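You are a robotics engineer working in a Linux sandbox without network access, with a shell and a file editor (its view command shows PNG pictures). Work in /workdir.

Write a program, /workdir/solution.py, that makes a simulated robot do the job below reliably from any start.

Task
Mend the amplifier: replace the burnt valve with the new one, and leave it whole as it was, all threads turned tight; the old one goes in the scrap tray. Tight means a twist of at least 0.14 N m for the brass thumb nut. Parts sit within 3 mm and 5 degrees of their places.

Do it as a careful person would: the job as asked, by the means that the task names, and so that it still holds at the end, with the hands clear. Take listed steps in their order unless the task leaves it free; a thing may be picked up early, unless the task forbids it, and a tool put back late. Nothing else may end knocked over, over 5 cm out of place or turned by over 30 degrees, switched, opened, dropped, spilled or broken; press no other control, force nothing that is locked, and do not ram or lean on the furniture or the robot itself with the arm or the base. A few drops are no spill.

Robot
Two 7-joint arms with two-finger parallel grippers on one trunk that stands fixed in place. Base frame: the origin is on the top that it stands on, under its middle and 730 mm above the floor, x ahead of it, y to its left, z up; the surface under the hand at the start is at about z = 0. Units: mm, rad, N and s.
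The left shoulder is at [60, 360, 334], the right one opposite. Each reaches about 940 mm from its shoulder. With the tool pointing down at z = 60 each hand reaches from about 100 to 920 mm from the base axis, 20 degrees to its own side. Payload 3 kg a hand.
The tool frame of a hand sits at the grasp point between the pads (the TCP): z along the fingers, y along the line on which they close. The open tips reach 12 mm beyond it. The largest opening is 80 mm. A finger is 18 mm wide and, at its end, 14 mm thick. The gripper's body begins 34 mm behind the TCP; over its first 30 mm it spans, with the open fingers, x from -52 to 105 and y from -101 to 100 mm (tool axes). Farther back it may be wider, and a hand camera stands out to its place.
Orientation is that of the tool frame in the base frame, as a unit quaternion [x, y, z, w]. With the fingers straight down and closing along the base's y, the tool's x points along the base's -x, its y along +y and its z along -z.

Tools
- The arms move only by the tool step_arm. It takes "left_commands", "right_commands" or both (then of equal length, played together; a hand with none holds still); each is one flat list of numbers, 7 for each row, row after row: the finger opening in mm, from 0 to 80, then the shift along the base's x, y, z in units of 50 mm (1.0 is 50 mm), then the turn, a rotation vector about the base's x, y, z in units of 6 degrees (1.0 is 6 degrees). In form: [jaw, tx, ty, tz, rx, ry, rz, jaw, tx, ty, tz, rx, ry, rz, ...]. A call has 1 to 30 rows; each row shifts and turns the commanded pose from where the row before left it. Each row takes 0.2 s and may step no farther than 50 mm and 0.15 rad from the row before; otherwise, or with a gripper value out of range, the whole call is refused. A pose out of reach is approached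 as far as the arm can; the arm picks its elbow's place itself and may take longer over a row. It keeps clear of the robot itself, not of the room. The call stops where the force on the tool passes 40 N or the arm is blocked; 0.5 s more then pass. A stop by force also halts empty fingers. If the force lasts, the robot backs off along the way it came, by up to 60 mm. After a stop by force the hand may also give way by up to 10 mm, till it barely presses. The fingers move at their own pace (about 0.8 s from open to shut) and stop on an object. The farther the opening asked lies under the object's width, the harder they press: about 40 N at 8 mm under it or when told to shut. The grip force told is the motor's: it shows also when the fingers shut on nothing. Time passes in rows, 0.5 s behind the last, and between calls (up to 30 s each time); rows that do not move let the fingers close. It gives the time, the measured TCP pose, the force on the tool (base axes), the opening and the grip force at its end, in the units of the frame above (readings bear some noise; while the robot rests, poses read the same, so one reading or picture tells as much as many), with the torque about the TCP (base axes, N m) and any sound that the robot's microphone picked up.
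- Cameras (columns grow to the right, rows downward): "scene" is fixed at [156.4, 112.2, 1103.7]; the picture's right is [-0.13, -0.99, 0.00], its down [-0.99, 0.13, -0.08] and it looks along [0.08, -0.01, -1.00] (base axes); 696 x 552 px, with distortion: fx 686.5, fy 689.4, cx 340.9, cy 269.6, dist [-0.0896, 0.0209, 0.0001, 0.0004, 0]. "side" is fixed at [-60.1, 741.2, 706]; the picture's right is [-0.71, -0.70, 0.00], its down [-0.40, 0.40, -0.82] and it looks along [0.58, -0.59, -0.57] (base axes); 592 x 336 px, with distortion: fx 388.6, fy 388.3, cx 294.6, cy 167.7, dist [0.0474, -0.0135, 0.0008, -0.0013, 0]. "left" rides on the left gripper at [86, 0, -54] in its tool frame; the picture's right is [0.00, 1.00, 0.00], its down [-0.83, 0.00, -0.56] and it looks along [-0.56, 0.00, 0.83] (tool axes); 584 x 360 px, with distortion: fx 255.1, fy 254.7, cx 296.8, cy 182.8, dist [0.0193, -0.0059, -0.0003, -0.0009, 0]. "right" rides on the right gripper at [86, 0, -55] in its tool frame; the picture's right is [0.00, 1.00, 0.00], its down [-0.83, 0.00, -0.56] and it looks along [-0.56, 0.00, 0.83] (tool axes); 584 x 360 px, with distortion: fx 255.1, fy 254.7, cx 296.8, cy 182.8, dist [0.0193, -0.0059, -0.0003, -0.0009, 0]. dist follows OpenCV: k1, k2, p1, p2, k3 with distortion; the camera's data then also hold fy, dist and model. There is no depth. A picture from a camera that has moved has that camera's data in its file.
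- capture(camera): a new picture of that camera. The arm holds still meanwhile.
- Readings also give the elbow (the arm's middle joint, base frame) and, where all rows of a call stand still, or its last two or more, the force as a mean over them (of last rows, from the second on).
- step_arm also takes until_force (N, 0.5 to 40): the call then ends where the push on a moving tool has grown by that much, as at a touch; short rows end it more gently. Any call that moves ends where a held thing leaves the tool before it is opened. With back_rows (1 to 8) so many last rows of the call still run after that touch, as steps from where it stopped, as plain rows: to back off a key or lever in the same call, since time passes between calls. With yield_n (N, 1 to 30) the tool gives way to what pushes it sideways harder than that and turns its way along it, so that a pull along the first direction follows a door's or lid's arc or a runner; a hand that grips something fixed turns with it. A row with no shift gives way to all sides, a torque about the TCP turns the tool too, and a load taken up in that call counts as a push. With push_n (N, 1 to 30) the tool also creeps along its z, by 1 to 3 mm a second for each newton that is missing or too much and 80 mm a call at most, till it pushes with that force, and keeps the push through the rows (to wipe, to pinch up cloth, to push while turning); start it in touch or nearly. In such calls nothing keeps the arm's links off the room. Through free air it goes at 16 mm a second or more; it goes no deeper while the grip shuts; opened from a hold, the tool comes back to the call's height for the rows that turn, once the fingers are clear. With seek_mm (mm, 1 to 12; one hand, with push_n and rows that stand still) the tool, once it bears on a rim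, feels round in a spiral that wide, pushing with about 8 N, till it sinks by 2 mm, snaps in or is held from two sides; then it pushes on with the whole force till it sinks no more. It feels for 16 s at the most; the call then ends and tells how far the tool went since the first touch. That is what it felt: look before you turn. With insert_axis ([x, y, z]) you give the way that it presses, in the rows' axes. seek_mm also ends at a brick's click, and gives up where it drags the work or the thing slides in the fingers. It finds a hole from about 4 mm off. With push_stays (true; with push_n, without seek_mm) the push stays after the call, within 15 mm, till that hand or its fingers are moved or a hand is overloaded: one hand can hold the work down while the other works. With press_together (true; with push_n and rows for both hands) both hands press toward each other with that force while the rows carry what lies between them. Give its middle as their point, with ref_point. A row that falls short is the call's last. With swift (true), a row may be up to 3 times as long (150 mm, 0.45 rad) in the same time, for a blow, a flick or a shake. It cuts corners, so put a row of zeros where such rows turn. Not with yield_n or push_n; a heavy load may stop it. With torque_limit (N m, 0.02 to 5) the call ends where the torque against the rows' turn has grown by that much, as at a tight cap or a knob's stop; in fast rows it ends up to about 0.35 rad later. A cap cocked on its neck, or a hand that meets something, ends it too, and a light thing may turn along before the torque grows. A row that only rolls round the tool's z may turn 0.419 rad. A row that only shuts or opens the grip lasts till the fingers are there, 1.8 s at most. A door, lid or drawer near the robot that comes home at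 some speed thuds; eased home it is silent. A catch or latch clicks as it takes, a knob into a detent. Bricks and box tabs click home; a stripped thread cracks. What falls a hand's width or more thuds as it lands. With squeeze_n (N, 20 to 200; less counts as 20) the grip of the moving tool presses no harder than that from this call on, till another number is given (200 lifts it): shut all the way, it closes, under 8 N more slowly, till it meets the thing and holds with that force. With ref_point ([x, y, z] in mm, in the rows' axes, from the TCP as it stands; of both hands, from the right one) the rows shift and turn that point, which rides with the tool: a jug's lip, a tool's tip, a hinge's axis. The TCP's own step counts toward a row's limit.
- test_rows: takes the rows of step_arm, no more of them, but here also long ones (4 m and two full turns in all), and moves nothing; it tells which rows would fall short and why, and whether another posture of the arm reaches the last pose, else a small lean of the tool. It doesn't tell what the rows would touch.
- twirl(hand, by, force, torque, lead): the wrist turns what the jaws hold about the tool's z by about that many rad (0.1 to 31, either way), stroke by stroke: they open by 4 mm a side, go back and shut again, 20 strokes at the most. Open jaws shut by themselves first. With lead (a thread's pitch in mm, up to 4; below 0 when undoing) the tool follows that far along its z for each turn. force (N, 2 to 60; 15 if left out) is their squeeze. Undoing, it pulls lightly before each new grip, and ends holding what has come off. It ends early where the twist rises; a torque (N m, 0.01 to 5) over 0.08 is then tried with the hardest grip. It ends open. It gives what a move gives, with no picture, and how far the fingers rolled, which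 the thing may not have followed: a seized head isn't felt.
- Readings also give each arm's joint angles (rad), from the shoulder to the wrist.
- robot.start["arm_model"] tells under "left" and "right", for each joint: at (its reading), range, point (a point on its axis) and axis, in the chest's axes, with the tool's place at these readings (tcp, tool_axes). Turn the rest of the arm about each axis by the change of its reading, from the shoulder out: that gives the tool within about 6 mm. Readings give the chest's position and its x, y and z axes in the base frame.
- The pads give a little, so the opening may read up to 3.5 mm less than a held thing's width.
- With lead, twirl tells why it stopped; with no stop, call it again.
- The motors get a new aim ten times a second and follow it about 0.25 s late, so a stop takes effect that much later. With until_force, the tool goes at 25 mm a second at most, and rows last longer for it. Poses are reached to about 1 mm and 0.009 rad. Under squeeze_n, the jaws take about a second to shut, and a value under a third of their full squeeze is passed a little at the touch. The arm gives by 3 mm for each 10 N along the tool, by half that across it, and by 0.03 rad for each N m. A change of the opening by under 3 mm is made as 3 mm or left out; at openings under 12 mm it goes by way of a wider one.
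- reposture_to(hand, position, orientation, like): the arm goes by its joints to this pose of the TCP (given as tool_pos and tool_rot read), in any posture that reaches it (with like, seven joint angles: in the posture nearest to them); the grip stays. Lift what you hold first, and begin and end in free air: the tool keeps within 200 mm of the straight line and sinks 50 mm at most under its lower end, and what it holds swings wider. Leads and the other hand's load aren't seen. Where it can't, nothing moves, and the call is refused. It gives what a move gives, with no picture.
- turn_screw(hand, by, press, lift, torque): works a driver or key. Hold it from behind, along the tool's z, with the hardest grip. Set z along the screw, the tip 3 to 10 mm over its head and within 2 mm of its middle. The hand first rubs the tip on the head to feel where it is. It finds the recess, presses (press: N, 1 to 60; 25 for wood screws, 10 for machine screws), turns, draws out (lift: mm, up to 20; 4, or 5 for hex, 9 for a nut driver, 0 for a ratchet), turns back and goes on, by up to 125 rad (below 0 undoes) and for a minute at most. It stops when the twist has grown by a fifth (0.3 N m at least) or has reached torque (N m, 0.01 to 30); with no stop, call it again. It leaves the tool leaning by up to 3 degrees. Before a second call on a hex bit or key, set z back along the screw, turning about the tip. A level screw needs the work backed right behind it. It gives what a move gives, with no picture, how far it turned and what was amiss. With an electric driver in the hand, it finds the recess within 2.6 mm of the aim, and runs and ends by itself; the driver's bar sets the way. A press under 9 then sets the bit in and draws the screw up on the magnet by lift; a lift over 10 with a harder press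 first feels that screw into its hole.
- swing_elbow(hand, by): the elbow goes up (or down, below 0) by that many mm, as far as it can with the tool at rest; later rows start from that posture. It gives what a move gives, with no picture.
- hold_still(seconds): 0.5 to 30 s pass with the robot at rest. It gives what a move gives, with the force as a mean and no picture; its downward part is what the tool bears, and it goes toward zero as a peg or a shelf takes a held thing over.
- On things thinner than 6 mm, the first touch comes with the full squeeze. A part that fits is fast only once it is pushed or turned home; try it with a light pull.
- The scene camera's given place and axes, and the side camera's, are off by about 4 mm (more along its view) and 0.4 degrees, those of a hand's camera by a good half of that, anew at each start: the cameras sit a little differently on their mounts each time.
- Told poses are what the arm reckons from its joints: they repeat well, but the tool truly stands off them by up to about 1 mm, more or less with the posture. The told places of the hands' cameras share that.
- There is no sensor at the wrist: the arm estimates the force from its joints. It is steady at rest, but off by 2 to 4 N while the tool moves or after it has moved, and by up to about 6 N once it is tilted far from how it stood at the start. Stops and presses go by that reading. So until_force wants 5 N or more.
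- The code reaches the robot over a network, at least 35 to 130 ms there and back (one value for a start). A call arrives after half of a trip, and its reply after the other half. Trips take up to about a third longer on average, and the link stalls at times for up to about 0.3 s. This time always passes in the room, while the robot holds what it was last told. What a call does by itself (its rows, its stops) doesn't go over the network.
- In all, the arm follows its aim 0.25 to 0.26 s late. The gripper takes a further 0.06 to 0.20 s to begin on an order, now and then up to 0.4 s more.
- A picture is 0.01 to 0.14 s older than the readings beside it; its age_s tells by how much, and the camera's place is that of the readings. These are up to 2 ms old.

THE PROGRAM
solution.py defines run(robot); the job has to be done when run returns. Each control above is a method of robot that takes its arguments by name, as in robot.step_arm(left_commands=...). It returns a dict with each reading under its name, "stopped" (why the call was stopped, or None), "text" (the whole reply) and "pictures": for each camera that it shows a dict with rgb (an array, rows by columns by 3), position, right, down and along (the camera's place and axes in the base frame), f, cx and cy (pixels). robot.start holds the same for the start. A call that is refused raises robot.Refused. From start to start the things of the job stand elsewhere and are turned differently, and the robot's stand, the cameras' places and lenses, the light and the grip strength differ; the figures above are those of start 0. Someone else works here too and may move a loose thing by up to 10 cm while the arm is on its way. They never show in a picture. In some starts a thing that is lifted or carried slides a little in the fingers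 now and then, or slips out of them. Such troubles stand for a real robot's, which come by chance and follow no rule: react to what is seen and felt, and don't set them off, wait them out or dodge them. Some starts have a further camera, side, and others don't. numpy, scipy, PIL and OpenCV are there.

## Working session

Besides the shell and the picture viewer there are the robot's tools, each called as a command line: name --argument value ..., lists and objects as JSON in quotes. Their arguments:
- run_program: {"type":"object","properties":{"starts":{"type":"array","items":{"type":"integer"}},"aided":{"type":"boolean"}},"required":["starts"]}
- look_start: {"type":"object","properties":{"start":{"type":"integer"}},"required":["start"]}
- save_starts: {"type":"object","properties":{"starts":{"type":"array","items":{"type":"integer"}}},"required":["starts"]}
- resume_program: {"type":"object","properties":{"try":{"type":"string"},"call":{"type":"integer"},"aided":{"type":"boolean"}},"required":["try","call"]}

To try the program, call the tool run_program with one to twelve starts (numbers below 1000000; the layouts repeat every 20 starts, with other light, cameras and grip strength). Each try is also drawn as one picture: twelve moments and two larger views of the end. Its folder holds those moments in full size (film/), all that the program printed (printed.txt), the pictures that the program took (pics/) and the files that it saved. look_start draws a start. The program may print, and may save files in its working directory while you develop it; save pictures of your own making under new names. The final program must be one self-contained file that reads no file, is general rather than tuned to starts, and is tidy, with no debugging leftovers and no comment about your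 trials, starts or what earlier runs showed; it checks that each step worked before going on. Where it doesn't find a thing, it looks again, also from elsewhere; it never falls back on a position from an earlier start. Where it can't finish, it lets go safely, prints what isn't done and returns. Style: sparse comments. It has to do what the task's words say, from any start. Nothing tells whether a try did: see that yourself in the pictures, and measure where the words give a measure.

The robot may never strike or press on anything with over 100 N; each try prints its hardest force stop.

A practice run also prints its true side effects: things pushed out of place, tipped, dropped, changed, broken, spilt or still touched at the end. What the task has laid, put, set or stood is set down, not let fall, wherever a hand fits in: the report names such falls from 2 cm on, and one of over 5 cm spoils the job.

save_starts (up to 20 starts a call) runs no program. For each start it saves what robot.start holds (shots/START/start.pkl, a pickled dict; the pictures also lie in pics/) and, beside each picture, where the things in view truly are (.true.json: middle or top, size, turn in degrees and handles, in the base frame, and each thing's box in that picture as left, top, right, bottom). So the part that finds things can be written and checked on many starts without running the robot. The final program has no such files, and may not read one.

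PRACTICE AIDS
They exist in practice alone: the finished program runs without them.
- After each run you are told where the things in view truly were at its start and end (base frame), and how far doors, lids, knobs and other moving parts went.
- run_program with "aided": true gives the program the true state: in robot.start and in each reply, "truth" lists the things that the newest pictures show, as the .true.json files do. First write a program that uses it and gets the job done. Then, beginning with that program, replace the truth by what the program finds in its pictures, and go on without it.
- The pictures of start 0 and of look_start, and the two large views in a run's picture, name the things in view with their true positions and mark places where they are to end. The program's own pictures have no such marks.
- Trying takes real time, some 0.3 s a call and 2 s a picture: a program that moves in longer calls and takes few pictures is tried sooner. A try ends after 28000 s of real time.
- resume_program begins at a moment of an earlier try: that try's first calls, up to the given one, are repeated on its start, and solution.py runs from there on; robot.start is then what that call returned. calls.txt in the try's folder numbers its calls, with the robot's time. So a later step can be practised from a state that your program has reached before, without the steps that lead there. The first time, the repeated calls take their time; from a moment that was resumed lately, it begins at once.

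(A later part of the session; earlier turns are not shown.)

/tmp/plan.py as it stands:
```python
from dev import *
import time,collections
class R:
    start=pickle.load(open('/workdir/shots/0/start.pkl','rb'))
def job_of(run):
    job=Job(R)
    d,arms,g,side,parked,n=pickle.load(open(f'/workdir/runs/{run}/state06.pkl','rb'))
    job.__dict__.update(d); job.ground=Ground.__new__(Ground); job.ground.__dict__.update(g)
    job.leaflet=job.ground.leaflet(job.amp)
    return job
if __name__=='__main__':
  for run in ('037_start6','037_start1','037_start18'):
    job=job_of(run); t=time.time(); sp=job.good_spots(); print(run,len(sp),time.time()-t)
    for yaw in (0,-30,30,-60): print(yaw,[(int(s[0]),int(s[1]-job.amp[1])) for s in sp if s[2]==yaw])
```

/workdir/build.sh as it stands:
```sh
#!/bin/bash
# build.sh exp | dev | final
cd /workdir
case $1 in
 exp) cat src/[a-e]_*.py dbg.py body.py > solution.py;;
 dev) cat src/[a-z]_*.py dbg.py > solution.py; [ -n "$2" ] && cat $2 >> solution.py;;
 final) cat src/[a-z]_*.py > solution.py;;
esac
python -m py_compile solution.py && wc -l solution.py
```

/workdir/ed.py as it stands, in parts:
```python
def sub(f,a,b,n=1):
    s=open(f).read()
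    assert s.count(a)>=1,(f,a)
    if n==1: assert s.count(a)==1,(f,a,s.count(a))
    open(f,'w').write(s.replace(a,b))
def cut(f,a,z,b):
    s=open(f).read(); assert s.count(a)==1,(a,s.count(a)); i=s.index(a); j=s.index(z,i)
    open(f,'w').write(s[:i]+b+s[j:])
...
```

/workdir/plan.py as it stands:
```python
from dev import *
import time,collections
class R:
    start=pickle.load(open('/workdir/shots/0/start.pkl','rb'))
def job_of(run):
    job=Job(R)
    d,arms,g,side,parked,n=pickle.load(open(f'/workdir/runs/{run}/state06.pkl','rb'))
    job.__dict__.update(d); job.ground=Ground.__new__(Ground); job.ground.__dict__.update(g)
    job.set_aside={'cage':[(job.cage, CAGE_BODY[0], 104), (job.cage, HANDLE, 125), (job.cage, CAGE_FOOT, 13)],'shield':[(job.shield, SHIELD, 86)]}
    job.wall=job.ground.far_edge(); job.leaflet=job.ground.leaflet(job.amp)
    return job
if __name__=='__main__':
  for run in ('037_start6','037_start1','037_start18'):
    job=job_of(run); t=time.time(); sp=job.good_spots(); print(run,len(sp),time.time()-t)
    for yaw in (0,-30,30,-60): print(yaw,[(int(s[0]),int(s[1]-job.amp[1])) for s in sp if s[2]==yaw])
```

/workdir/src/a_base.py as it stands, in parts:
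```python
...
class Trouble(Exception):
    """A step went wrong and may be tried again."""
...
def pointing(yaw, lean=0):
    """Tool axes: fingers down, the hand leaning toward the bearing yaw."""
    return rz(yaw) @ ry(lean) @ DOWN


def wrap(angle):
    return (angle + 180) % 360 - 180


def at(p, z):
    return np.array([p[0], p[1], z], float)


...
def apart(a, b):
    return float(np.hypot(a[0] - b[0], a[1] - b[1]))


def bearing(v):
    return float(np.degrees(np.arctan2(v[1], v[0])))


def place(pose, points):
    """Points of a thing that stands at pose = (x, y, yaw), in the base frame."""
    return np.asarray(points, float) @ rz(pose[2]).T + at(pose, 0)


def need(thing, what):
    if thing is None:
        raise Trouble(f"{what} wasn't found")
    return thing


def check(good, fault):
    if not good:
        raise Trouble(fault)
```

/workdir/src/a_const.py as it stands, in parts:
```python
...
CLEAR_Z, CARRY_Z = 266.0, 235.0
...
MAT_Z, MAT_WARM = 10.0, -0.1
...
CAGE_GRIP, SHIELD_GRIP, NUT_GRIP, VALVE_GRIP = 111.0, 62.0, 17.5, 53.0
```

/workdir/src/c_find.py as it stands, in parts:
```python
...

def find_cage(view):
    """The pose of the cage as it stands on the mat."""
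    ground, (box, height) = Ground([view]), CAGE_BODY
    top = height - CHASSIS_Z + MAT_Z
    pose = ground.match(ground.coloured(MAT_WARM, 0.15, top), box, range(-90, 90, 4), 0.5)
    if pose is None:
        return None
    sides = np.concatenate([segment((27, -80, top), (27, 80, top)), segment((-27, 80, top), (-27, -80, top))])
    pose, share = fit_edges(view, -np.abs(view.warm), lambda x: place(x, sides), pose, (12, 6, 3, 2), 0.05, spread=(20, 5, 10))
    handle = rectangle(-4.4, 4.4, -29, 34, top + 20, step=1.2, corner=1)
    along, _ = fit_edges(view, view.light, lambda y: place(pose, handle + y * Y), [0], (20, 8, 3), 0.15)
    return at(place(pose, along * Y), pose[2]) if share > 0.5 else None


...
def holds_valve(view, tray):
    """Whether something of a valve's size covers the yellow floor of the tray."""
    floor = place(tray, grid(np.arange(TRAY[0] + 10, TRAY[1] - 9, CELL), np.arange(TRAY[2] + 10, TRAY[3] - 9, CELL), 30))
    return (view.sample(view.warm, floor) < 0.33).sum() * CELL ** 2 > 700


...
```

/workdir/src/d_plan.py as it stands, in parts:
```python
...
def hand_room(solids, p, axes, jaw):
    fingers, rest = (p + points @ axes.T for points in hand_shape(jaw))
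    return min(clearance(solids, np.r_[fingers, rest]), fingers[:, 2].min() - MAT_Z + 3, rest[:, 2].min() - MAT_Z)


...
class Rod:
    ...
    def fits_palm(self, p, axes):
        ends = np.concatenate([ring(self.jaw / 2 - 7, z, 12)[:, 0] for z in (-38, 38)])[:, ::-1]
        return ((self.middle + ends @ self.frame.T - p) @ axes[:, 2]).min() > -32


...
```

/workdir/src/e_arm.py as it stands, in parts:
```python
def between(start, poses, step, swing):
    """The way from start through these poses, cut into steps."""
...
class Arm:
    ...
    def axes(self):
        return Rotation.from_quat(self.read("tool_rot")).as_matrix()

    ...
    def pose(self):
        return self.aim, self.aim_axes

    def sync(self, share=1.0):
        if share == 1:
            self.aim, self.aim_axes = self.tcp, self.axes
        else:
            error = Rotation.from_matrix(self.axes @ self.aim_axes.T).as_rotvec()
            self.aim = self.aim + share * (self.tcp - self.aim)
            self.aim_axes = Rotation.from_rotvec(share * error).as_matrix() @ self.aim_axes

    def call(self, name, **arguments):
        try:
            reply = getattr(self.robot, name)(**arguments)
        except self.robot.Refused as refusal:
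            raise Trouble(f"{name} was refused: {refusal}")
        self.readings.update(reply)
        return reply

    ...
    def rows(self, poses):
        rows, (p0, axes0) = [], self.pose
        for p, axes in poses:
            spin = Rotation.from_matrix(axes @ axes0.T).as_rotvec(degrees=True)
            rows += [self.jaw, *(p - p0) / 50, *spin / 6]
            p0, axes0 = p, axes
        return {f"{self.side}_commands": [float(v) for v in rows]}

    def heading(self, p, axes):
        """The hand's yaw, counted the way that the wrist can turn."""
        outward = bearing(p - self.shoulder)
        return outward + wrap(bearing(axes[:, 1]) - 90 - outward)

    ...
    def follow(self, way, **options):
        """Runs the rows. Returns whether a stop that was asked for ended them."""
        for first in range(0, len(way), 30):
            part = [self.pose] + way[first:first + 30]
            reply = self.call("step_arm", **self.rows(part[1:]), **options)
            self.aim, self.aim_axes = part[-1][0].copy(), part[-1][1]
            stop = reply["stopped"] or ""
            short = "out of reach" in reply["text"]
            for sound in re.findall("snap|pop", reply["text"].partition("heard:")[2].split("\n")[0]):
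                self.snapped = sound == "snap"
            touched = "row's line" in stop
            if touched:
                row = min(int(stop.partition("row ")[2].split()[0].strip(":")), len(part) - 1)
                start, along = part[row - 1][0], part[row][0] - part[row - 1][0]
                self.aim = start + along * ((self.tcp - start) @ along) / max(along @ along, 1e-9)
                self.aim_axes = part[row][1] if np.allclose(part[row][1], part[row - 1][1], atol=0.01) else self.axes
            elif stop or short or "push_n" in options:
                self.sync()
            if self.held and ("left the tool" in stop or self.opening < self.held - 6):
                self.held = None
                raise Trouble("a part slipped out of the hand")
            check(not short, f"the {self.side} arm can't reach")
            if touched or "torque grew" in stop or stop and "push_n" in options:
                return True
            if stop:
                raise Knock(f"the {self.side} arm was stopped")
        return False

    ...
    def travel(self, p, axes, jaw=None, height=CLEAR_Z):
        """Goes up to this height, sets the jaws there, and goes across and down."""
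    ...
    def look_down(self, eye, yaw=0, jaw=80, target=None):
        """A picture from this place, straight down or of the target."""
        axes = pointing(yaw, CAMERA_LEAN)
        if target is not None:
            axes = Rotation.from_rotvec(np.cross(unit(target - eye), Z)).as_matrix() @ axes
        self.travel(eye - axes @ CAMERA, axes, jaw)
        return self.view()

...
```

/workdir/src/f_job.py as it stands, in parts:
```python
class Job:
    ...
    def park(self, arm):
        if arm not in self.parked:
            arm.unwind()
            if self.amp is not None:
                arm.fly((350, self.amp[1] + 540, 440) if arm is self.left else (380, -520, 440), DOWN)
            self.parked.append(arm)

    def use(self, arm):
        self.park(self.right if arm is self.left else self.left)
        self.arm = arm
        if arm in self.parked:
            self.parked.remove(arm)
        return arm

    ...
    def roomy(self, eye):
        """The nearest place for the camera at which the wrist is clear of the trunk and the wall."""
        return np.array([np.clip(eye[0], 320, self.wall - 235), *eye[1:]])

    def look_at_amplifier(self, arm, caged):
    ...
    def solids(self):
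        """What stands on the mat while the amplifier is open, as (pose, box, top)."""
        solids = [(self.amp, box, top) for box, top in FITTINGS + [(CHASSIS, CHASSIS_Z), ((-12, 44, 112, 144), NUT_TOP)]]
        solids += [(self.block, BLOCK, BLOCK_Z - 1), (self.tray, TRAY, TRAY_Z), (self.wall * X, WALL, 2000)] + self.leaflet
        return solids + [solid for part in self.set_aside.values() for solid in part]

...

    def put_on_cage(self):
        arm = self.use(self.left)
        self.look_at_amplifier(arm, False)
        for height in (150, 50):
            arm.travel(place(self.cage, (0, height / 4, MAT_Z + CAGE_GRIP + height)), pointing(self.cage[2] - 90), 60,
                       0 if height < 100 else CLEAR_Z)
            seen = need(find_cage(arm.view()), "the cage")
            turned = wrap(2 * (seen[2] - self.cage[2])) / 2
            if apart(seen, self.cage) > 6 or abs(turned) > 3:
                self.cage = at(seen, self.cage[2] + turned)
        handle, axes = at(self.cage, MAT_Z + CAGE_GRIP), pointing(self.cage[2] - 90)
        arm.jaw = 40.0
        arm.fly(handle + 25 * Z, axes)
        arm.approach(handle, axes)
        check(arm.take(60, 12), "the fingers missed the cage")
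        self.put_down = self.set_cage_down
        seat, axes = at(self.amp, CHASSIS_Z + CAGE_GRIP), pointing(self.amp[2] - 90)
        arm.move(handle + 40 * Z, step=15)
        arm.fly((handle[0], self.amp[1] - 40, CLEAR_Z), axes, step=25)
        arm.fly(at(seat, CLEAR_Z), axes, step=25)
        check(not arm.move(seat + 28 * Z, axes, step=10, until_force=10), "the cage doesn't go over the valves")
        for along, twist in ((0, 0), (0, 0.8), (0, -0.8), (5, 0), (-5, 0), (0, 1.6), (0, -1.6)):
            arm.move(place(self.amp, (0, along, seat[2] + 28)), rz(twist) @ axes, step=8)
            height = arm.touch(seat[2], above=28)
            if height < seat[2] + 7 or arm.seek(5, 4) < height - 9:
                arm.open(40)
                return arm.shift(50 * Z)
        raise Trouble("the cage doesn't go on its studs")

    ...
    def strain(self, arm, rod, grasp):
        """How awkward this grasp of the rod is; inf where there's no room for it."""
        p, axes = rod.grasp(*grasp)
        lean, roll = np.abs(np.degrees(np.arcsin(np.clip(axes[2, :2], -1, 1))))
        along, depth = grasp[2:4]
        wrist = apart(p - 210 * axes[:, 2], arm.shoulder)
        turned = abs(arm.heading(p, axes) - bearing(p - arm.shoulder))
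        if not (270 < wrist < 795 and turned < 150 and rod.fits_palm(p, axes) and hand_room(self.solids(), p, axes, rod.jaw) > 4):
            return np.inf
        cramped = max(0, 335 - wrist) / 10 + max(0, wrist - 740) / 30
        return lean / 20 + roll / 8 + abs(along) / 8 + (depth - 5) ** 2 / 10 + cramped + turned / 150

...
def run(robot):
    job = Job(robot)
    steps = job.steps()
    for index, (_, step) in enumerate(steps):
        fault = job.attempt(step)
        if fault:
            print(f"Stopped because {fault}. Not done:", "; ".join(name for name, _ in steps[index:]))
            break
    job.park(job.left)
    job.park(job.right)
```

```bash
cd /workdir && sed -n 328,380p src/f_job.py; cat dbg.py; cat ed.py; cat lg.sh res.sh; cat kin.py; ls
```

```text
    def take_off_shield(self):
        arm = self.use(self.right)
        self.put_down = self.set_shield_down
        if self.shield is None:
            self.shield = self.free_spot(SHIELD, place(self.amp, (48, -185, 0)), 0)
            self.set_aside["shield"] = [(self.shield, SHIELD, MAT_Z + 76)]
        self.reach_into_socket(arm, 56, CHASSIS_Z + SHIELD_GRIP)
        if not arm.take(30, 39.5):
            check(arm.opening < 33, "the fingers missed the shield")
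            return arm.open(56)
        arm.shift(15 * Z, step=5)
        self.set_shield_down(arm)

    def look_for_shield(self, arm):
        """The shield as a rod if it has fallen, None if it stands. Its top end is the one farther from self.shield."""
        span, middle = np.arange(-150, 151, 10), at(self.shield, 40)
        if arm.wound(0.4):
            arm.unwind()
        for reach in (1, 0.3):
            eye = self.roomy(at(middle, 330 + 60 * reach) + 30 * X + next(self.asides))
            views = [arm.look_down(eye + side * Y, target=middle) for side in (-70, 70)]
            tops = [find_shield(view, at(middle, MAT_Z + 76), 120 * reach) for view in views]
            if all(top is not None for top in tops) and apart(*tops) < 3:
                self.shield = at(tops[0], 0)
                return None
            x, y, yaw, rise = need(find_can(views, middle + reach * grid(span, span), self.solids()), "the shield")
            middle = can_middle(x, y, rise)
        backward = (rise if abs(rise) > 25 else (middle - self.shield) @ rz(yaw)[:, 0]) < 0
        return Rod(middle, yaw + 180, -rise, 54) if backward else Rod(middle, yaw, rise, 54)

    def stand_shield_up(self, arm):
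        """Finds the shield anew. If it has fallen, stands it up, or first lays it where that can be done."""
        points = self.ground.points[::14, ::14].reshape(-1, 3)
        spots = [at(p, yaw) for p in points if apart(p, self.tray) < 220 for yaw in range(0, 360, 45) if self.has_room(at(p, yaw))]
        standing = [(apart(spot, self.tray) / 100, Rod(at(spot, MAT_Z + 38), spot[2], 90, 54)) for spot in spots
                    if self.strain(arm, Rod(at(spot, MAT_Z + 38), self.amp[2] + 90, 90, 70), (0, 90, 24, 0)) < 8]
        lying = cheapest([Rod(at(spot, MAT_Z + 20), spot[2], 0, 54) for spot in spots],
                         lambda rod: self.strain(arm, rod, RAISING[0]), 60)
        for _ in range(4):
            shield = self.look_for_shield(self.use(arm))
            if shield is None:
                return
            plan = self.plan_carry(shield, RAISING, standing, 110) or self.plan_carry(shield, CARRYING, lying, 110)
            carrier, grasp, end = need(plan, "a way to take the shield")
            p, axes = shield.grasp(*grasp)
            self.use(carrier).travel(p + 50 * Z, axes, shield.jaw)
            carrier.approach(p, axes)
            self.put_down = lambda arm: self.put_back(arm, p, axes)
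            check(carrier.take(30, 39.5), "the fingers missed the shield")
            carrier.shift(110 * Z, step=15)
            self.set_rod_down(carrier, *end.grasp(*grasp[:4]))
            self.shield = at(end.middle - 38 * end.frame[:, 0], 0)


# ---- development hooks ----
import pickle as _pk, sys as _sys
np.set_printoptions(precision=2, suppress=True, linewidth=220)
_LOG = []
def log(*a):
    if not _LOG: _LOG.append(open('log.txt', 'w'))
    print(*a, file=_LOG[0], flush=True)
def _where(skip=2):
    f, names = _sys._getframe(skip), []
    while f:
        n = f.f_code.co_name
        if n == 'run': break
        if not n.startswith(('_', '<')) and n not in ('follow', 'move', 'rest', 'shift', 'view', 'call'): names.append(n)
        f = f.f_back
    return names[::-1]
_N = [0]
_call = Arm.call
def _logged_call(self, name, **kw):
    reply = _call(self, name, **kw); _N[0] += 1
    w = _where()
    if name == 'capture':
        p = reply['pictures'][self.side]
        fn = 'p%04d_%s_%s' % (_N[0], self.side[0], w[-1] if w else 'run')
        _pk.dump({**p, 'tcp': self.tcp, 'R': self.axes, 'opening': self.opening, 'offset': self.offset, 'balance': self.balance, 'truth': reply.get('truth'), 'where': w}, open(fn + '.pkl', 'wb'))
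        log(_N[0], 'PIC', fn)
    else:
        extra = [l[:110] for l in reply['text'].split('\n') if not l.startswith(('left joints', 'right joints', 'left_', 'right_', 'chest', 'time_s', 'head pan', 'stops so'))]
        opts = {k: v for k, v in kw.items() if not k.endswith('commands') and name == 'step_arm'}
        log(_N[0], '%.1f' % reply['time_s'], self.side[0], '/'.join(w[-3:]), name if name != 'step_arm' else '', opts or '', 'at', self.tcp, 'F', self.read('force'), 'T', self.read('torque'), 'op', self.opening, self.read('grip_force'), 'j', self.read('joint angles'), extra or '')
    return reply
Arm.call = _logged_call
def now(readings, name): return [t for t in readings.get('truth') or [] if t['name'] == name and 'centre' in t]
def _fmt(x):
    if isinstance(x, (np.ndarray, float, np.floating)): return str(np.round(x, 2))
    if isinstance(x, tuple): return '(' + ', '.join(_fmt(y) for y in x) + ')'
    return str(x)[:60]
def _wrap(name, holder=None):
    f = globals()[name] if holder is None else getattr(holder, name)
    def g(*a, **k):
        r = f(*a, **k)
        log('   =', name, _fmt(r), '<-', [_fmt(x) for x in a if isinstance(x, np.ndarray) and x.size < 5])
        return r
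    if holder is None: globals()[name] = g
    else: setattr(holder, name, g)
for _n in ('camera_offset', 'white_balance', 'fit_chassis', 'find_nut', 'find_valve', 'find_cage', 'find_shield', 'find_hole', 'find_can', 'find_socket', 'find_stripe', 'find_base', 'shows_tray', 'shows_valve', 'holds_valve'): _wrap(_n)
for _n in ('amplifier', 'tray', 'block', 'leaflet'): _wrap(_n, Ground)
for _n in ('touch', 'seek', 'reaches'): _wrap(_n, Arm)
if 'Job' in globals():
    for _n in ('feel_nut', 'free_spot', 'plan_carry', 'comes_up'): _wrap(_n, Job)
    _tinit = Trouble.__init__
    def _ti(self, *a):
        _tinit(self, *a); log('!!! TROUBLE', a, _where()); print('!', _N[0], _where()[1:3], str(a[0])[:80])
    Trouble.__init__ = _ti
    _view = Arm.view
    _last = {}
    def _v(self):
        v = _view(self)
        out = []
        for t in self.readings.get('truth') or []:
            if 'centre' not in t: continue
            k = t['name'] + ('' if 'nut' not in t['name'] else 'L' if t['centre'][1] > _last.get('amplifier chassis', [[0, 75]])[0][1] else 'R')
            s = (t['centre'], t['yaw'], t['tilt'])
            if _last.get(k) != s: out.append((k,) + s); _last[k] = s
        if out: log('   TRUTH', out)
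        return v
    Arm.view = _v
    _spin = Job.spin
    def _sp(self, arm, *a):
        _spin(self, arm, *a)
        if 'truth' in self.left.robot.start and _PEEK: arm.view()
    Job.spin = _sp
    _stroke = Job.stroke
    def _st(self, arm, *a, **k):
        r = _stroke(self, arm, *a, **k); log('   = stroke', int(r))
        if 'truth' in self.left.robot.start and _PEEK: arm.view()
        return r
    Job.stroke = _st
_PEEK = True
_PEEK = False
if 'Job' in globals():
    _reaches2 = Arm.reaches
    def _r2(self, *a, **k):
        _N[0] += 1
        return _reaches2(self, *a, **k)
    Arm.reaches = _r2
    _attempt = Job.attempt
    _STEP = [0]
    def _dump(job):
        d = {k: v for k, v in job.__dict__.items() if not isinstance(v, Arm) and k not in ('parked', 'ground', 'robot', 'put_down', 'asides', 'carries')}
        arms = {a.side: {k: v for k, v in a.__dict__.items() if k not in ('robot', 'readings')} for a in (job.left, job.right)}
        g = None if job.ground is None else {k: v for k, v in job.ground.__dict__.items() if k != 'views'}
        _pk.dump((d, arms, g, job.arm.side, [a.side for a in job.parked], _N[0]), open('state%02d.pkl' % _STEP[0], 'wb'))
        log('STATE', _STEP[0], 'call', _N[0])
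    def _restore(job, path):
        d, arms, g, side, parked, n = _pk.load(open(path, 'rb'))
        job.__dict__.update(d)
        if 'set_aside' not in d:
            if job.cage is not None: job.set_aside['cage'] = [(job.cage, CAGE_BODY[0], 104), (job.cage, HANDLE, 125), (job.cage, CAGE_FOOT, 13)]
            if job.shield is not None: job.set_aside['shield'] = [(job.shield, SHIELD, 86)]
        for s, a in arms.items(): getattr(job, s).__dict__.update(a)
        if g is not None:
            job.ground = Ground.__new__(Ground); job.ground.__dict__.update(g); job.wall = job.ground.far_edge()
        job.arm, job.parked, _N[0] = getattr(job, side), [getattr(job, s) for s in parked], n
    def _at(self, step):
        _dump(self); _STEP[0] += 1
        return _attempt(self, step)
    Job.attempt = _at
    def _resume(path, first, last=99):
        init, steps = Job.__init__, Job.steps
        def i2(self, robot):
            init(self, robot); _restore(self, path); _STEP[0] = first
        Job.__init__ = i2
        Job.steps = lambda self: steps(self)[first:last]
def sub(f,a,b,n=1):
    s=open(f).read()
    assert s.count(a)>=1,(f,a)
    if n==1: assert s.count(a)==1,(f,a,s.count(a))
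    open(f,'w').write(s.replace(a,b))
def cut(f,a,z,b):
    s=open(f).read(); assert s.count(a)==1,(a,s.count(a)); i=s.index(a); j=s.index(z,i)
    open(f,'w').write(s[:i]+b+s[j:])
A,B,C,D,E,F,K='src/a_base.py','src/b_view.py','src/c_find.py','src/d_plan.py','src/e_arm.py','src/f_job.py','src/a_const.py'
#!/bin/bash
# lg.sh dir [from] [to] : short log
awk -v a=${2:-0} -v b=${3:-99999} '/^[0-9]+ /{n=$1} n>=a&&n<=b' runs/$1/log.txt | grep -v " PIC " | sed -E "s/\"(left|right) joints allow[^\"]*\",? ?//" | sed -E 's/ T \[[^]]*\]//; s/ j \[[^]]*\]//; s/ +/ /g; s/\[ /[/g; s/ \]/]/g; s/stopped in row/stop/; s/\(left hand\)|\(right hand\)//' | cut -c1-${W:-190}
#!/bin/bash
# res.sh run_dir step [last] [extra.py] : build a program that resumes at this step
cd /workdir
echo "_resume('/workdir/runs/$1/state$(printf %02d $2).pkl', $2, ${3:-99})" > /tmp/res.py
[ -n "$4" ] && cat $4 >> /tmp/res.py
./build.sh dev /tmp/res.py
grep "^STATE $2 " runs/$1/log.txt
import numpy as np, pickle
from scipy.spatial.transform import Rotation as Rot
from scipy.optimize import least_squares
from lib0 import *
S=pickle.load(open('/workdir/shots/0/start.pkl','rb'))
def rot(a,t):
    K=np.array([[0,-a[2],a[1]],[a[2],0,-a[0]],[-a[1],a[0],0]]); return np.eye(3)+np.sin(t)*K+(1-np.cos(t))*K@K
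class Kin:
    def __init__(s,side):
        m=S['arm_model'][side]; o=np.array(S['chest position'])
        s.at=np.array(m['at']); s.lo,s.hi=np.array(m['range']).T; s.pt=np.array(m['point'])+o
        s.ax=np.array(m['axis']); s.ax/=np.linalg.norm(s.ax,axis=1)[:,None]; s.tcp=np.array(m['tcp'])+o; s.R=np.array(m['tool_axes']).T
    def fk(s,q):
        R=np.eye(3);t=np.zeros(3);P=[];A=[]
        for i in range(7):
            P.append(R@s.pt[i]+t);A.append(R@s.ax[i])
            Q=rot(s.ax[i],q[i]-s.at[i]); t=t+R@(s.pt[i]-Q@s.pt[i]); R=R@Q
        return R@s.tcp+t,R@s.R,np.array(P),np.array(A)
    def ik(s,p,R,q0,push=0.0,it=60):
        q=np.array(q0,float)
        for k in range(it):
            x,Rc,P,A=s.fk(q)
            e=np.r_[(p-x)/300,Rot.from_matrix(R@Rc.T).as_rotvec()]
            J=np.r_[np.cross(A,x-P).T/300,A.T]
            Ji=J.T@np.linalg.inv(J@J.T+1e-4*np.eye(6))
            d=Ji@e
            if push and k<it-10:
                g=np.exp(-(q-s.lo)/.2)-np.exp(-(s.hi-q)/.2)
                d+=(np.eye(7)-Ji@J)@g*push
            d*=min(1,.3/max(np.abs(d).max(),1e-9))
            q=np.clip(q+d,s.lo,s.hi)
            if not push and np.abs(e).max()<1e-4: break
        return q,np.abs(e).max()
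    def margin(s,q): return np.minimum(q-s.lo,s.hi-q)
__pycache__
body.py
build.sh
dbg.py
dev.py
ed.py
geo.py
kin.py
last.sh
lg.sh
lib0.py
mc.py
mont.py
moved.py
pics
plan.py
res.sh
runs
shots
side.py
slides.py
solution.py
src
src_044
srch.py
start0
t.py
t_can.py
t_pl.py
v
```

```bash
cd /workdir && grep -n "TROUBLE" runs/053_start1/log.txt | head -20; grep -n "plan_carry\|reaches" runs/053_start1/log.txt | head; awk '/^[0-9]+ /{n=$1} n>=1' runs/053_start1/log.txt | grep -v " PIC " | tail -60 | sed -E 's/ T \[[^]]*\]//; s/ +/ /g; s/\[ /[/g; s/ \]/]/g' | cut -c1-330
```

```text
281:!!! TROUBLE ("the right arm can't reach",) ['attempt', 'fit_new_valve', 'stand_valve_up', 'set_rod_down', 'fly', 'check']
283:!!! TROUBLE ("the right arm can't reach",) ['attempt', 'recover', 'put_back', 'check']
291:!!! TROUBLE ("the right arm can't reach",) ['attempt', 'fit_new_valve', 'use', 'park', 'unwind', 'travel', 'fly', 'check']
294:!!! TROUBLE ("the right arm can't reach",) ['attempt', 'recover', 'check']
296:!!! TROUBLE ("the right arm can't reach",) ['attempt', 'fit_new_valve', 'use', 'park', 'unwind', 'travel', 'fly', 'check']
299:!!! TROUBLE ("the right arm can't reach",) ['attempt', 'recover', 'check']
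301:!!! TROUBLE ("the right arm can't reach",) ['attempt', 'fit_new_valve', 'use', 'park', 'unwind', 'travel', 'fly', 'check']
304:!!! TROUBLE ("the right arm can't reach",) ['attempt', 'recover', 'check']
306:!!! TROUBLE ("the right arm can't reach",) ['attempt', 'fit_new_valve', 'use', 'park', 'unwind', 'travel', 'fly', 'check']
309:!!! TROUBLE ("the right arm can't reach",) ['attempt', 'recover', 'check']
311:!!! TROUBLE ("the right arm can't reach",) ['attempt', 'fit_new_valve', 'use', 'park', 'unwind', 'travel', 'fly', 'check']
314:!!! TROUBLE ("the right arm can't reach",) ['attempt', 'recover', 'check']
316:!!! TROUBLE ("the right arm can't reach",) ['attempt', 'fit_new_valve', 'use', 'park', 'unwind', 'travel', 'fly', 'check']
319:!!! TROUBLE ("the right arm can't reach",) ['attempt', 'recover', 'check']
321:!!! TROUBLE ("the right arm can't reach",) ['attempt', 'fit_new_valve', 'use', 'park', 'unwind', 'travel', 'fly', 'check']
324:!!! TROUBLE ("the right arm can't reach",) ['attempt', 'recover', 'check']
326:!!! TROUBLE ("the right arm can't reach",) ['park', 'unwind', 'travel', 'fly', 'check']
267:205 306.2 l plan_carry/park/fly   at [349.7 614.  440.3] F [-1.1 -2.2 -0.2] T [ 0.24 -0.28  0.01] op 79.8 0.2 j [-0.22 -0.61 -0.39  2.33 -0.22  1.39 -0.51] 
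268:   = reaches True <- []
269:   = plan_carry (<<run_path>.Arm object at 0x7f854fc4a490>, (180, 0, 8, 5, 0), <<run_path>.Rod object at 0x7f854ee7bed0>) <- []
203 301.9 l unwind/travel/fly at [361.1 183.5 266.7] F [-1.6 1.3 -0.7] op 79.8 0.0 j [0.18 -0.18 0.21 2.42 0.25 1.46 0.29] 
204 303.9 l unwind/travel/fly at [480.1 360.5 399.9] F [0. 0.7 -0.3] op 79.8 0.1 j [0.01 -0.43 -0.01 2.34 -0. 1.23 -0.] 
205 306.2 l plan_carry/park/fly at [349.7 614. 440.3] F [-1.1 -2.2 -0.2] op 79.8 0.2 j [-0.22 -0.61 -0.39 2.33 -0.22 1.39 -0.51] 
 = reaches True <- []
 = plan_carry (<<run_path>.Arm object at 0x7f854fc4a490>, (180, 0, 8, 5, 0), <<run_path>.Rod object at 0x7f854ee7bed0>) <- []
207 312.0 r grasp_valve/travel/fly at [250.3 183.3 265.4] F [-0.2 -2. 0.1] op 43.9 0.0 j [-0.79 -0.39 1.95 2.03 0.42 1.01 0.82] 
208 313.4 r grasp_valve/travel/fly at [251.2 183.9 130.7] F [0. -0.4 1.1] op 43.9 0.0 j [-1.06 -0.58 2.28 2.09 0.64 0.76 0.68] 
 = find_valve [255.4 184.06 186.5] <- ['[259.17 184.23 187.5]']
210 314.6 r grasp_valve/travel/fly at [247.5 183.3 65.4] F [0.2 -1.6 0.9] op 43.9 0.1 j [-1.14 -0.71 2.39 2.06 0.78 0.68 0.61] 
 = find_valve [257.12 183.91 187.5] <- ['[255.4 184.06 186.5]']
212 316.6 r stand_valve_up/grasp_valve/approach {'until_force': 9} at [249. 183.4 30.3] F [0.6 -0.9 0.5] op 43.9 0.0 j [-1.2 -0.77 2.47 2.04 0.83 0.63 0.56] 
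213 318.2 r grasp_valve/take/grip {'squeeze_n': 30} at [249.1 183.4 30.2] F [0.6 -0.9 0.4] op 26.4 26.3 j [-1.2 -0.77 2.47 2.04 0.83 0.63 0.56] 
214 319.6 r stand_valve_up/set_rod_down/fly at [249.1 183.3 110.9] F [1.7 -0.1 -0.4] op 26.4 27.1 j [-1.09 -0.61 2.32 2.09 0.68 0.73 0.66] 
215 322.0 r stand_valve_up/set_rod_down/fly at [267. 240.5 110.9] F [-0.1 -2.3 -0.1] op 26.4 26.7 j [-1.64 -0.58 2.86 1.88 0.24 0.71 -0.05] ['right hand out of reach, approached as far as the arm can: row 9 (row 9: the arm would meet the other arm; sho']
!!! TROUBLE ("the right arm can't reach",) ['attempt', 'fit_new_valve', 'stand_valve_up', 'set_rod_down', 'fly', 'check']
216 322.7 r attempt/recover/put_back at [267.1 240.5 112.1] F [-0.1 -2.2 -0.6] op 26.4 26.7 j [-1.64 -0.58 2.86 1.88 0.24 0.72 -0.04] ['right hand out of reach, approached as far as the arm can: row 1 (row 1: the arm would meet the other arm; sho']
!!! TROUBLE ("the right arm can't reach",) ['attempt', 'recover', 'put_back', 'check']
217 326.7 r recover/g/touch {'until_force': 5.5} at [267.6 240.5 39.9] F [0. -1.5 1.1] op 26.4 27.2 j [-1.36 -0.82 2.57 1.82 0.67 0.7 -0.3] ['stopped in row 17 (right hand): the force on the tool changed by as much as was asked; the commanded pose now ']
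218 327.7 r recover/g/touch at [267.2 240.1 39.6] F [-0.2 -2.1 2.8] op 26.4 27.1 j [-1.35 -0.82 2.57 1.82 0.66 0.7 -0.3] 
219 328.4 r recover/g/touch at [267.1 240.1 39.9] F [-0.4 -1.6 1.8] op 26.4 27.2 j [-1.36 -0.82 2.57 1.82 0.67 0.7 -0.3] 
 = touch 39.9 <- []
220 329.4 r attempt/recover/open at [267.6 239.9 39.7] F [0.4 -1.6 1.] op 34.6 0.1 j [-1.36 -0.82 2.57 1.82 0.66 0.7 -0.3] 
221 330.9 r attempt/recover at [266.9 240. 100.1] F [0.7 -1.4 1.1] op 34.6 0.0 j [-1.6 -0.6 2.82 1.88 0.28 0.7 -0.07] 
222 331.6 r unwind/travel/fly at [267.3 240. 99.8] F [0.4 -1.8 0.7] op 34.6 0.1 j [-1.6 -0.61 2.82 1.88 0.28 0.7 -0.08] ['right hand out of reach, approached as far as the arm can: row 1 (row 1: the arm would meet the other arm; sho']
!!! TROUBLE ("the right arm can't reach",) ['attempt', 'fit_new_valve', 'use', 'park', 'unwind', 'travel', 'fly', 'check']
223 332.6 r attempt/recover/open at [267.3 240. 99.7] F [0.4 -1.7 0.7] op 42.6 0.0 j [-1.6 -0.61 2.82 1.88 0.28 0.7 -0.08] 
224 333.4 r attempt/recover at [267.3 240. 99.8] F [0.5 -1.7 0.6] op 42.6 0.1 j [-1.6 -0.61 2.82 1.88 0.28 0.7 -0.08] ['right hand out of reach, approached as far as the arm can: row 1 (row 1: the arm would meet the other arm; sho']
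!!! TROUBLE ("the right arm can't reach",) ['attempt', 'recover', 'check']
225 334.1 r unwind/travel/fly at [267.3 240. 99.8] F [0.4 -1.7 0.7] op 42.6 0.1 j [-1.6 -0.61 2.82 1.88 0.28 0.7 -0.08] ['right hand out of reach, approached as far as the arm can: row 1 (row 1: the arm would meet the other arm; sho']
!!! TROUBLE ("the right arm can't reach",) ['attempt', 'fit_new_valve', 'use', 'park', 'unwind', 'travel', 'fly', 'check']
226 335.1 r attempt/recover/open at [267.3 240. 99.7] F [0.4 -1.8 0.7] op 50.5 0.1 j [-1.6 -0.61 2.82 1.88 0.28 0.7 -0.08] 
227 335.8 r attempt/recover at [267.3 240. 99.7] F [0.5 -1.7 0.7] op 50.5 0.0 j [-1.6 -0.61 2.82 1.88 0.28 0.7 -0.08] ['right hand out of reach, approached as far as the arm can: row 1 (row 1: the arm would meet the other arm; sho']
!!! TROUBLE ("the right arm can't reach",) ['attempt', 'recover', 'check']
228 336.6 r unwind/travel/fly at [267.3 240. 99.7] F [0.5 -1.8 0.7] op 50.5 0.0 j [-1.6 -0.61 2.82 1.88 0.28 0.7 -0.08] ['right hand out of reach, approached as far as the arm can: row 1 (row 1: the arm would meet the other arm; sho']
!!! TROUBLE ("the right arm can't reach",) ['attempt', 'fit_new_valve', 'use', 'park', 'unwind', 'travel', 'fly', 'check']
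229 337.6 r attempt/recover/open at [267.3 240. 99.7] F [0.5 -1.8 0.7] op 58.5 0.0 j [-1.6 -0.61 2.82 1.88 0.28 0.7 -0.08] 
230 338.3 r attempt/recover at [267.2 240. 99.7] F [0.5 -1.8 0.7] op 58.5 0.1 j [-1.6 -0.61 2.82 1.88 0.28 0.7 -0.08] ['right hand out of reach, approached as far as the arm can: row 1 (row 1: the arm would meet the other arm; sho']
!!! TROUBLE ("the right arm can't reach",) ['attempt', 'recover', 'check']
231 339.1 r unwind/travel/fly at [267.3 240. 99.7] F [0.4 -1.8 0.7] op 58.5 0.1 j [-1.6 -0.61 2.82 1.88 0.28 0.7 -0.08] ['right hand out of reach, approached as far as the arm can: row 1 (row 1: the arm would meet the other arm; sho']
!!! TROUBLE ("the right arm can't reach",) ['attempt', 'fit_new_valve', 'use', 'park', 'unwind', 'travel', 'fly', 'check']
232 340.1 r attempt/recover/open at [267.3 240. 99.6] F [0.4 -1.7 0.7] op 66.5 0.0 j [-1.6 -0.61 2.82 1.88 0.28 0.7 -0.08] 
233 340.8 r attempt/recover at [267.2 240. 99.6] F [0.5 -1.8 0.7] op 66.5 0.1 j [-1.6 -0.61 2.82 1.88 0.28 0.7 -0.08] ['right hand out of reach, approached as far as the arm can: row 1 (row 1: the arm would meet the other arm; sho']
!!! TROUBLE ("the right arm can't reach",) ['attempt', 'recover', 'check']
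234 341.6 r unwind/travel/fly at [267.2 240. 99.6] F [0.4 -1.9 0.7] op 66.5 0.1 j [-1.6 -0.61 2.82 1.88 0.28 0.7 -0.08] ['right hand out of reach, approached as far as the arm can: row 1 (row 1: the arm would meet the other arm; sho']
!!! TROUBLE ("the right arm can't reach",) ['attempt', 'fit_new_valve', 'use', 'park', 'unwind', 'travel', 'fly', 'check']
235 342.5 r attempt/recover/open at [267.2 240. 99.6] F [0.5 -1.8 0.7] op 74.5 0.1 j [-1.6 -0.61 2.82 1.88 0.28 0.7 -0.08] 
236 343.3 r attempt/recover at [267.2 240. 99.6] F [0.4 -1.7 0.7] op 74.5 0.0 j [-1.6 -0.61 2.82 1.88 0.28 0.7 -0.08] ['right hand out of reach, approached as far as the arm can: row 1 (row 1: the arm would meet the other arm; sho']
!!! TROUBLE ("the right arm can't reach",) ['attempt', 'recover', 'check']
237 344.1 r unwind/travel/fly at [267.2 240. 99.6] F [0.4 -1.8 0.7] op 74.5 0.0 j [-1.6 -0.61 2.82 1.88 0.28 0.7 -0.08] ['right hand out of reach, approached as far as the arm can: row 1 (row 1: the arm would meet the other arm; sho']
!!! TROUBLE ("the right arm can't reach",) ['attempt', 'fit_new_valve', 'use', 'park', 'unwind', 'travel', 'fly', 'check']
238 345.2 r attempt/recover/open at [267. 240.1 99.8] F [0.4 -1.7 0.7] op 79.4 0.1 j [-1.6 -0.61 2.82 1.88 0.28 0.7 -0.08] 
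239 346.0 r attempt/recover at [267. 240.1 99.8] F [0.5 -1.8 0.7] op 79.4 0.0 j [-1.6 -0.61 2.82 1.88 0.28 0.7 -0.08] ['right hand out of reach, approached as far as the arm can: row 1 (row 1: the arm would meet the other arm; sho']
!!! TROUBLE ("the right arm can't reach",) ['attempt', 'recover', 'check']
240 346.7 r unwind/travel/fly at [267. 240.1 99.8] F [0.4 -1.8 0.7] op 79.4 0.1 j [-1.6 -0.61 2.82 1.88 0.28 0.7 -0.08] ['right hand out of reach, approached as far as the arm can: row 1 (row 1: the arm would meet the other arm; sho']
!!! TROUBLE ("the right arm can't reach",) ['attempt', 'fit_new_valve', 'use', 'park', 'unwind', 'travel', 'fly', 'check']
241 347.5 r attempt/recover/open at [267. 240.1 99.8] F [0.5 -1.8 0.7] op 79.4 0.1 j [-1.6 -0.61 2.82 1.88 0.28 0.7 -0.08] 
242 348.3 r attempt/recover at [267. 240.1 99.8] F [0.5 -1.8 0.7] op 79.4 0.0 j [-1.6 -0.61 2.82 1.88 0.28 0.7 -0.08] ['right hand out of reach, approached as far as the arm can: row 1 (row 1: the arm would meet the other arm; sho']
!!! TROUBLE ("the right arm can't reach",) ['attempt', 'recover', 'check']
243 349.0 r unwind/travel/fly at [267. 240.1 99.8] F [0.5 -1.7 0.7] op 79.4 0.1 j [-1.6 -0.61 2.82 1.88 0.28 0.7 -0.08] ['right hand out of reach, approached as far as the arm can: row 1 (row 1: the arm would meet the other arm; sho']
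!!! TROUBLE ("the right arm can't reach",) ['park', 'unwind', 'travel', 'fly', 'check']
```

```bash
cd /workdir && grep -h "out of reach" runs/053_start1/log.txt | head -1 | cut -c1-100; python - <<'E'
from ed import *
sub(E, '''            check(not short, f"the {self.side} arm can't reach")
''', '''            if short:
                self.call("step_arm", **self.rows(between(self.pose, part[:1], 45, 8)[:30]))
                self.sync()
                raise Trouble(f"the {self.side} arm can't reach")
''')
sub(F, '''        wrist = apart(p - 210 * axes[:, 2], arm.shoulder)
        turned = abs(arm.heading(p, axes) - bearing(p - arm.shoulder))
        if not (270 < wrist < 795 and turned < 150 and rod.fits_palm(p, axes) and hand_room(self.solids(), p, axes, rod.jaw) > 4):
            return np.inf
        cramped = max(0, 335 - wrist) / 10 + max(0, wrist - 740) / 30
''', '''        own, other = (apart(p - 210 * axes[:, 2], arm.shoulder * [1, side, 1]) for side in (1, -1))
        turned = abs(arm.heading(p, axes) - bearing(p - arm.shoulder))
        if not (270 < own < 795 and other > 255 and turned < 150 and rod.fits_palm(p, axes)
                and hand_room(self.solids(), p, axes, rod.jaw) > 4):
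            return np.inf
        cramped = max(0, 335 - own) / 10 + max(0, own - 740) / 30 + max(0, 300 - other) / 15
''')
sub(C, "CELL ** 2 > 700", "CELL ** 2 > 1000")
sub(C, '''def find_cage(view):
    """The pose of the cage as it stands on the mat."""
''', '''def find_cage(view, near, reach):
    """The pose of the cage as it stands on the mat, or None."""
''')
sub(C, '''    if pose is None:
        return None
    sides =''', '''    if pose is None or apart(pose, near) > reach:
        return None
    sides =''')
sub(C, "return at(place(pose, along * Y), pose[2]) if share > 0.5 else None", "return at(place(pose, along * Y), near[2] + wrap(2 * (pose[2] - near[2])) / 2) if share > 0.5 else None")
cut(F, '''    def put_on_cage(self):
''', '''        handle, axes = at(self.cage, MAT_Z + CAGE_GRIP)''', '''    def close_in_on_cage(self, arm):
        for height in (150, 50):
            above = place(self.cage, (0, height / 4, MAT_Z + CAGE_GRIP + height))
            arm.travel(above, pointing(self.cage[2] - 90), 60, 0 if height < 100 else CLEAR_Z)
            seen = find_cage(arm.view(), self.cage, 30)
            if seen is None:
                view = arm.look_down(self.roomy(at(self.cage, 440) + next(self.asides)), target=at(self.cage, 100))
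                self.cage = need(find_cage(view, self.cage, 150), "the cage")
                raise Trouble("the cage has moved")
            if apart(seen, self.cage) > 6 or abs(seen[2] - self.cage[2]) > 3:
                self.cage = seen

    def put_on_cage(self):
        arm = self.use(self.left)
        self.look_at_amplifier(arm, False)
        self.close_in_on_cage(arm)
''')
sub(F, '''    job.park(job.left)
    job.park(job.right)''', '''    for arm in (job.arm, job.left, job.right):
        with contextlib.suppress(Trouble):
            job.park(arm)''')
E
cat /tmp/inj.py; cat t_pl.py | head -40
```

```text
215 322.0 r stand_valve_up/set_rod_down/fly   at [267.  240.5 110.9] F [-0.1 -2.3 -0.1] T [ 0.36 -0.
_take0 = Arm.take
_done = set()
def _k(robot, n): return int(abs(robot.start['left_tool_pos'][0]) * 10) % n
def _take(self, force, width):
    r = _take0(self, force, width)
    w = _where()
    if r and 'plug_valve_in' in w and 'n' not in _done:
        _done.add('n')
        h = [14, 18, 22, 27, 33, 40][_k(self.robot, 6)]
        self.shift(h * Z, step=8)
        self.open(36); self.held = None
        self.rest(5); self.shift(40 * Z); self.view()
        t = now(self.readings, 'new valve')
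        print('inject', h, t and (t[0]['centre'], t[0]['yaw'], t[0]['tilt']))
        raise Trouble('injected slip')
    return r
Arm.take = _take
_poc = Job.put_on_cage
def _poc2(self):
    if 'c' not in _done:
        _done.add('c')
        d = [(0, 80, 0), (60, 0, 0), (0, -90, 0), (-50, 50, 12), (50, -60, -15), (30, 30, 25)][_k(self.left.robot, 6)]
        self.cage = self.cage + d; print('cage belief', d)
    return _poc(self)
Job.put_on_cage = _poc2
_steps0 = Job.steps
Job.steps = lambda self: _steps0(self)[:9]
from plan import *
for run in ('044_start25','044_start100','044_start103'):
    self=job_of(run); self.set_aside.pop('shield'); arm=self.right; t=time.time()
    points = self.ground.points[::14, ::14].reshape(-1, 3)
    spots = [at(p, yaw) for p in points if apart(p, self.tray) < 220 for yaw in range(0, 360, 45) if self.has_room(at(p, yaw))]
    standing = [(apart(spot, self.tray) / 100, Rod(at(spot, MAT_Z + 38), spot[2], 90, 54)) for spot in spots
                    if self.strain(arm, Rod(at(spot, MAT_Z + 38), self.amp[2] + 90, 90, 70), (0, 90, 24, 0)) < 8]
    lying = cheapest([Rod(at(spot, MAT_Z + 20), spot[2], 0, 54) for spot in spots], lambda rod: self.strain(arm, rod, RAISING[0]), 60)
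    print(run,len(spots),len(standing),len(lying),time.time()-t)
    print(sorted({(int(r.middle[0]),int(r.middle[1]-self.amp[1])) for _,r in standing}))
    print([(round(c,1),int(r.middle[0]),int(r.middle[1]-self.amp[1]),round(bearing(r.frame[:,0]))) for c,r in lying[:30]])
    print([(round(c,1),int(e[1].middle[0]),int(e[1].middle[1]-self.amp[1]),round(bearing(e[1].frame[:,1])-90)) for c,e in cheapest(standing,lambda e:e[0]+self.strain(arm,e[1],RAISING[0])/2,10)])
```

```bash
cd /workdir && cat > /tmp/inj2.py <<'E'
_done = set()
def _k(robot, n): return int(abs(robot.start['left_tool_pos'][0]) * 10) % n
_poc = Job.put_on_cage
def _poc2(self):
    if 'c' not in _done:
        _done.add('c')
        d = [(0, 80, 0), (60, 0, 0), (0, -90, 0), (-50, 50, 12), (50, -60, -15), (30, 30, 25), (20, 15, 8), (-15, -20, -6)][_k(self.left.robot, 8)]
        self.cage = self.cage + d; print('cage belief', d)
    return _poc(self)
Job.put_on_cage = _poc2
E
./build.sh dev /tmp/inj2.py
```

```text
1567 solution.py
```

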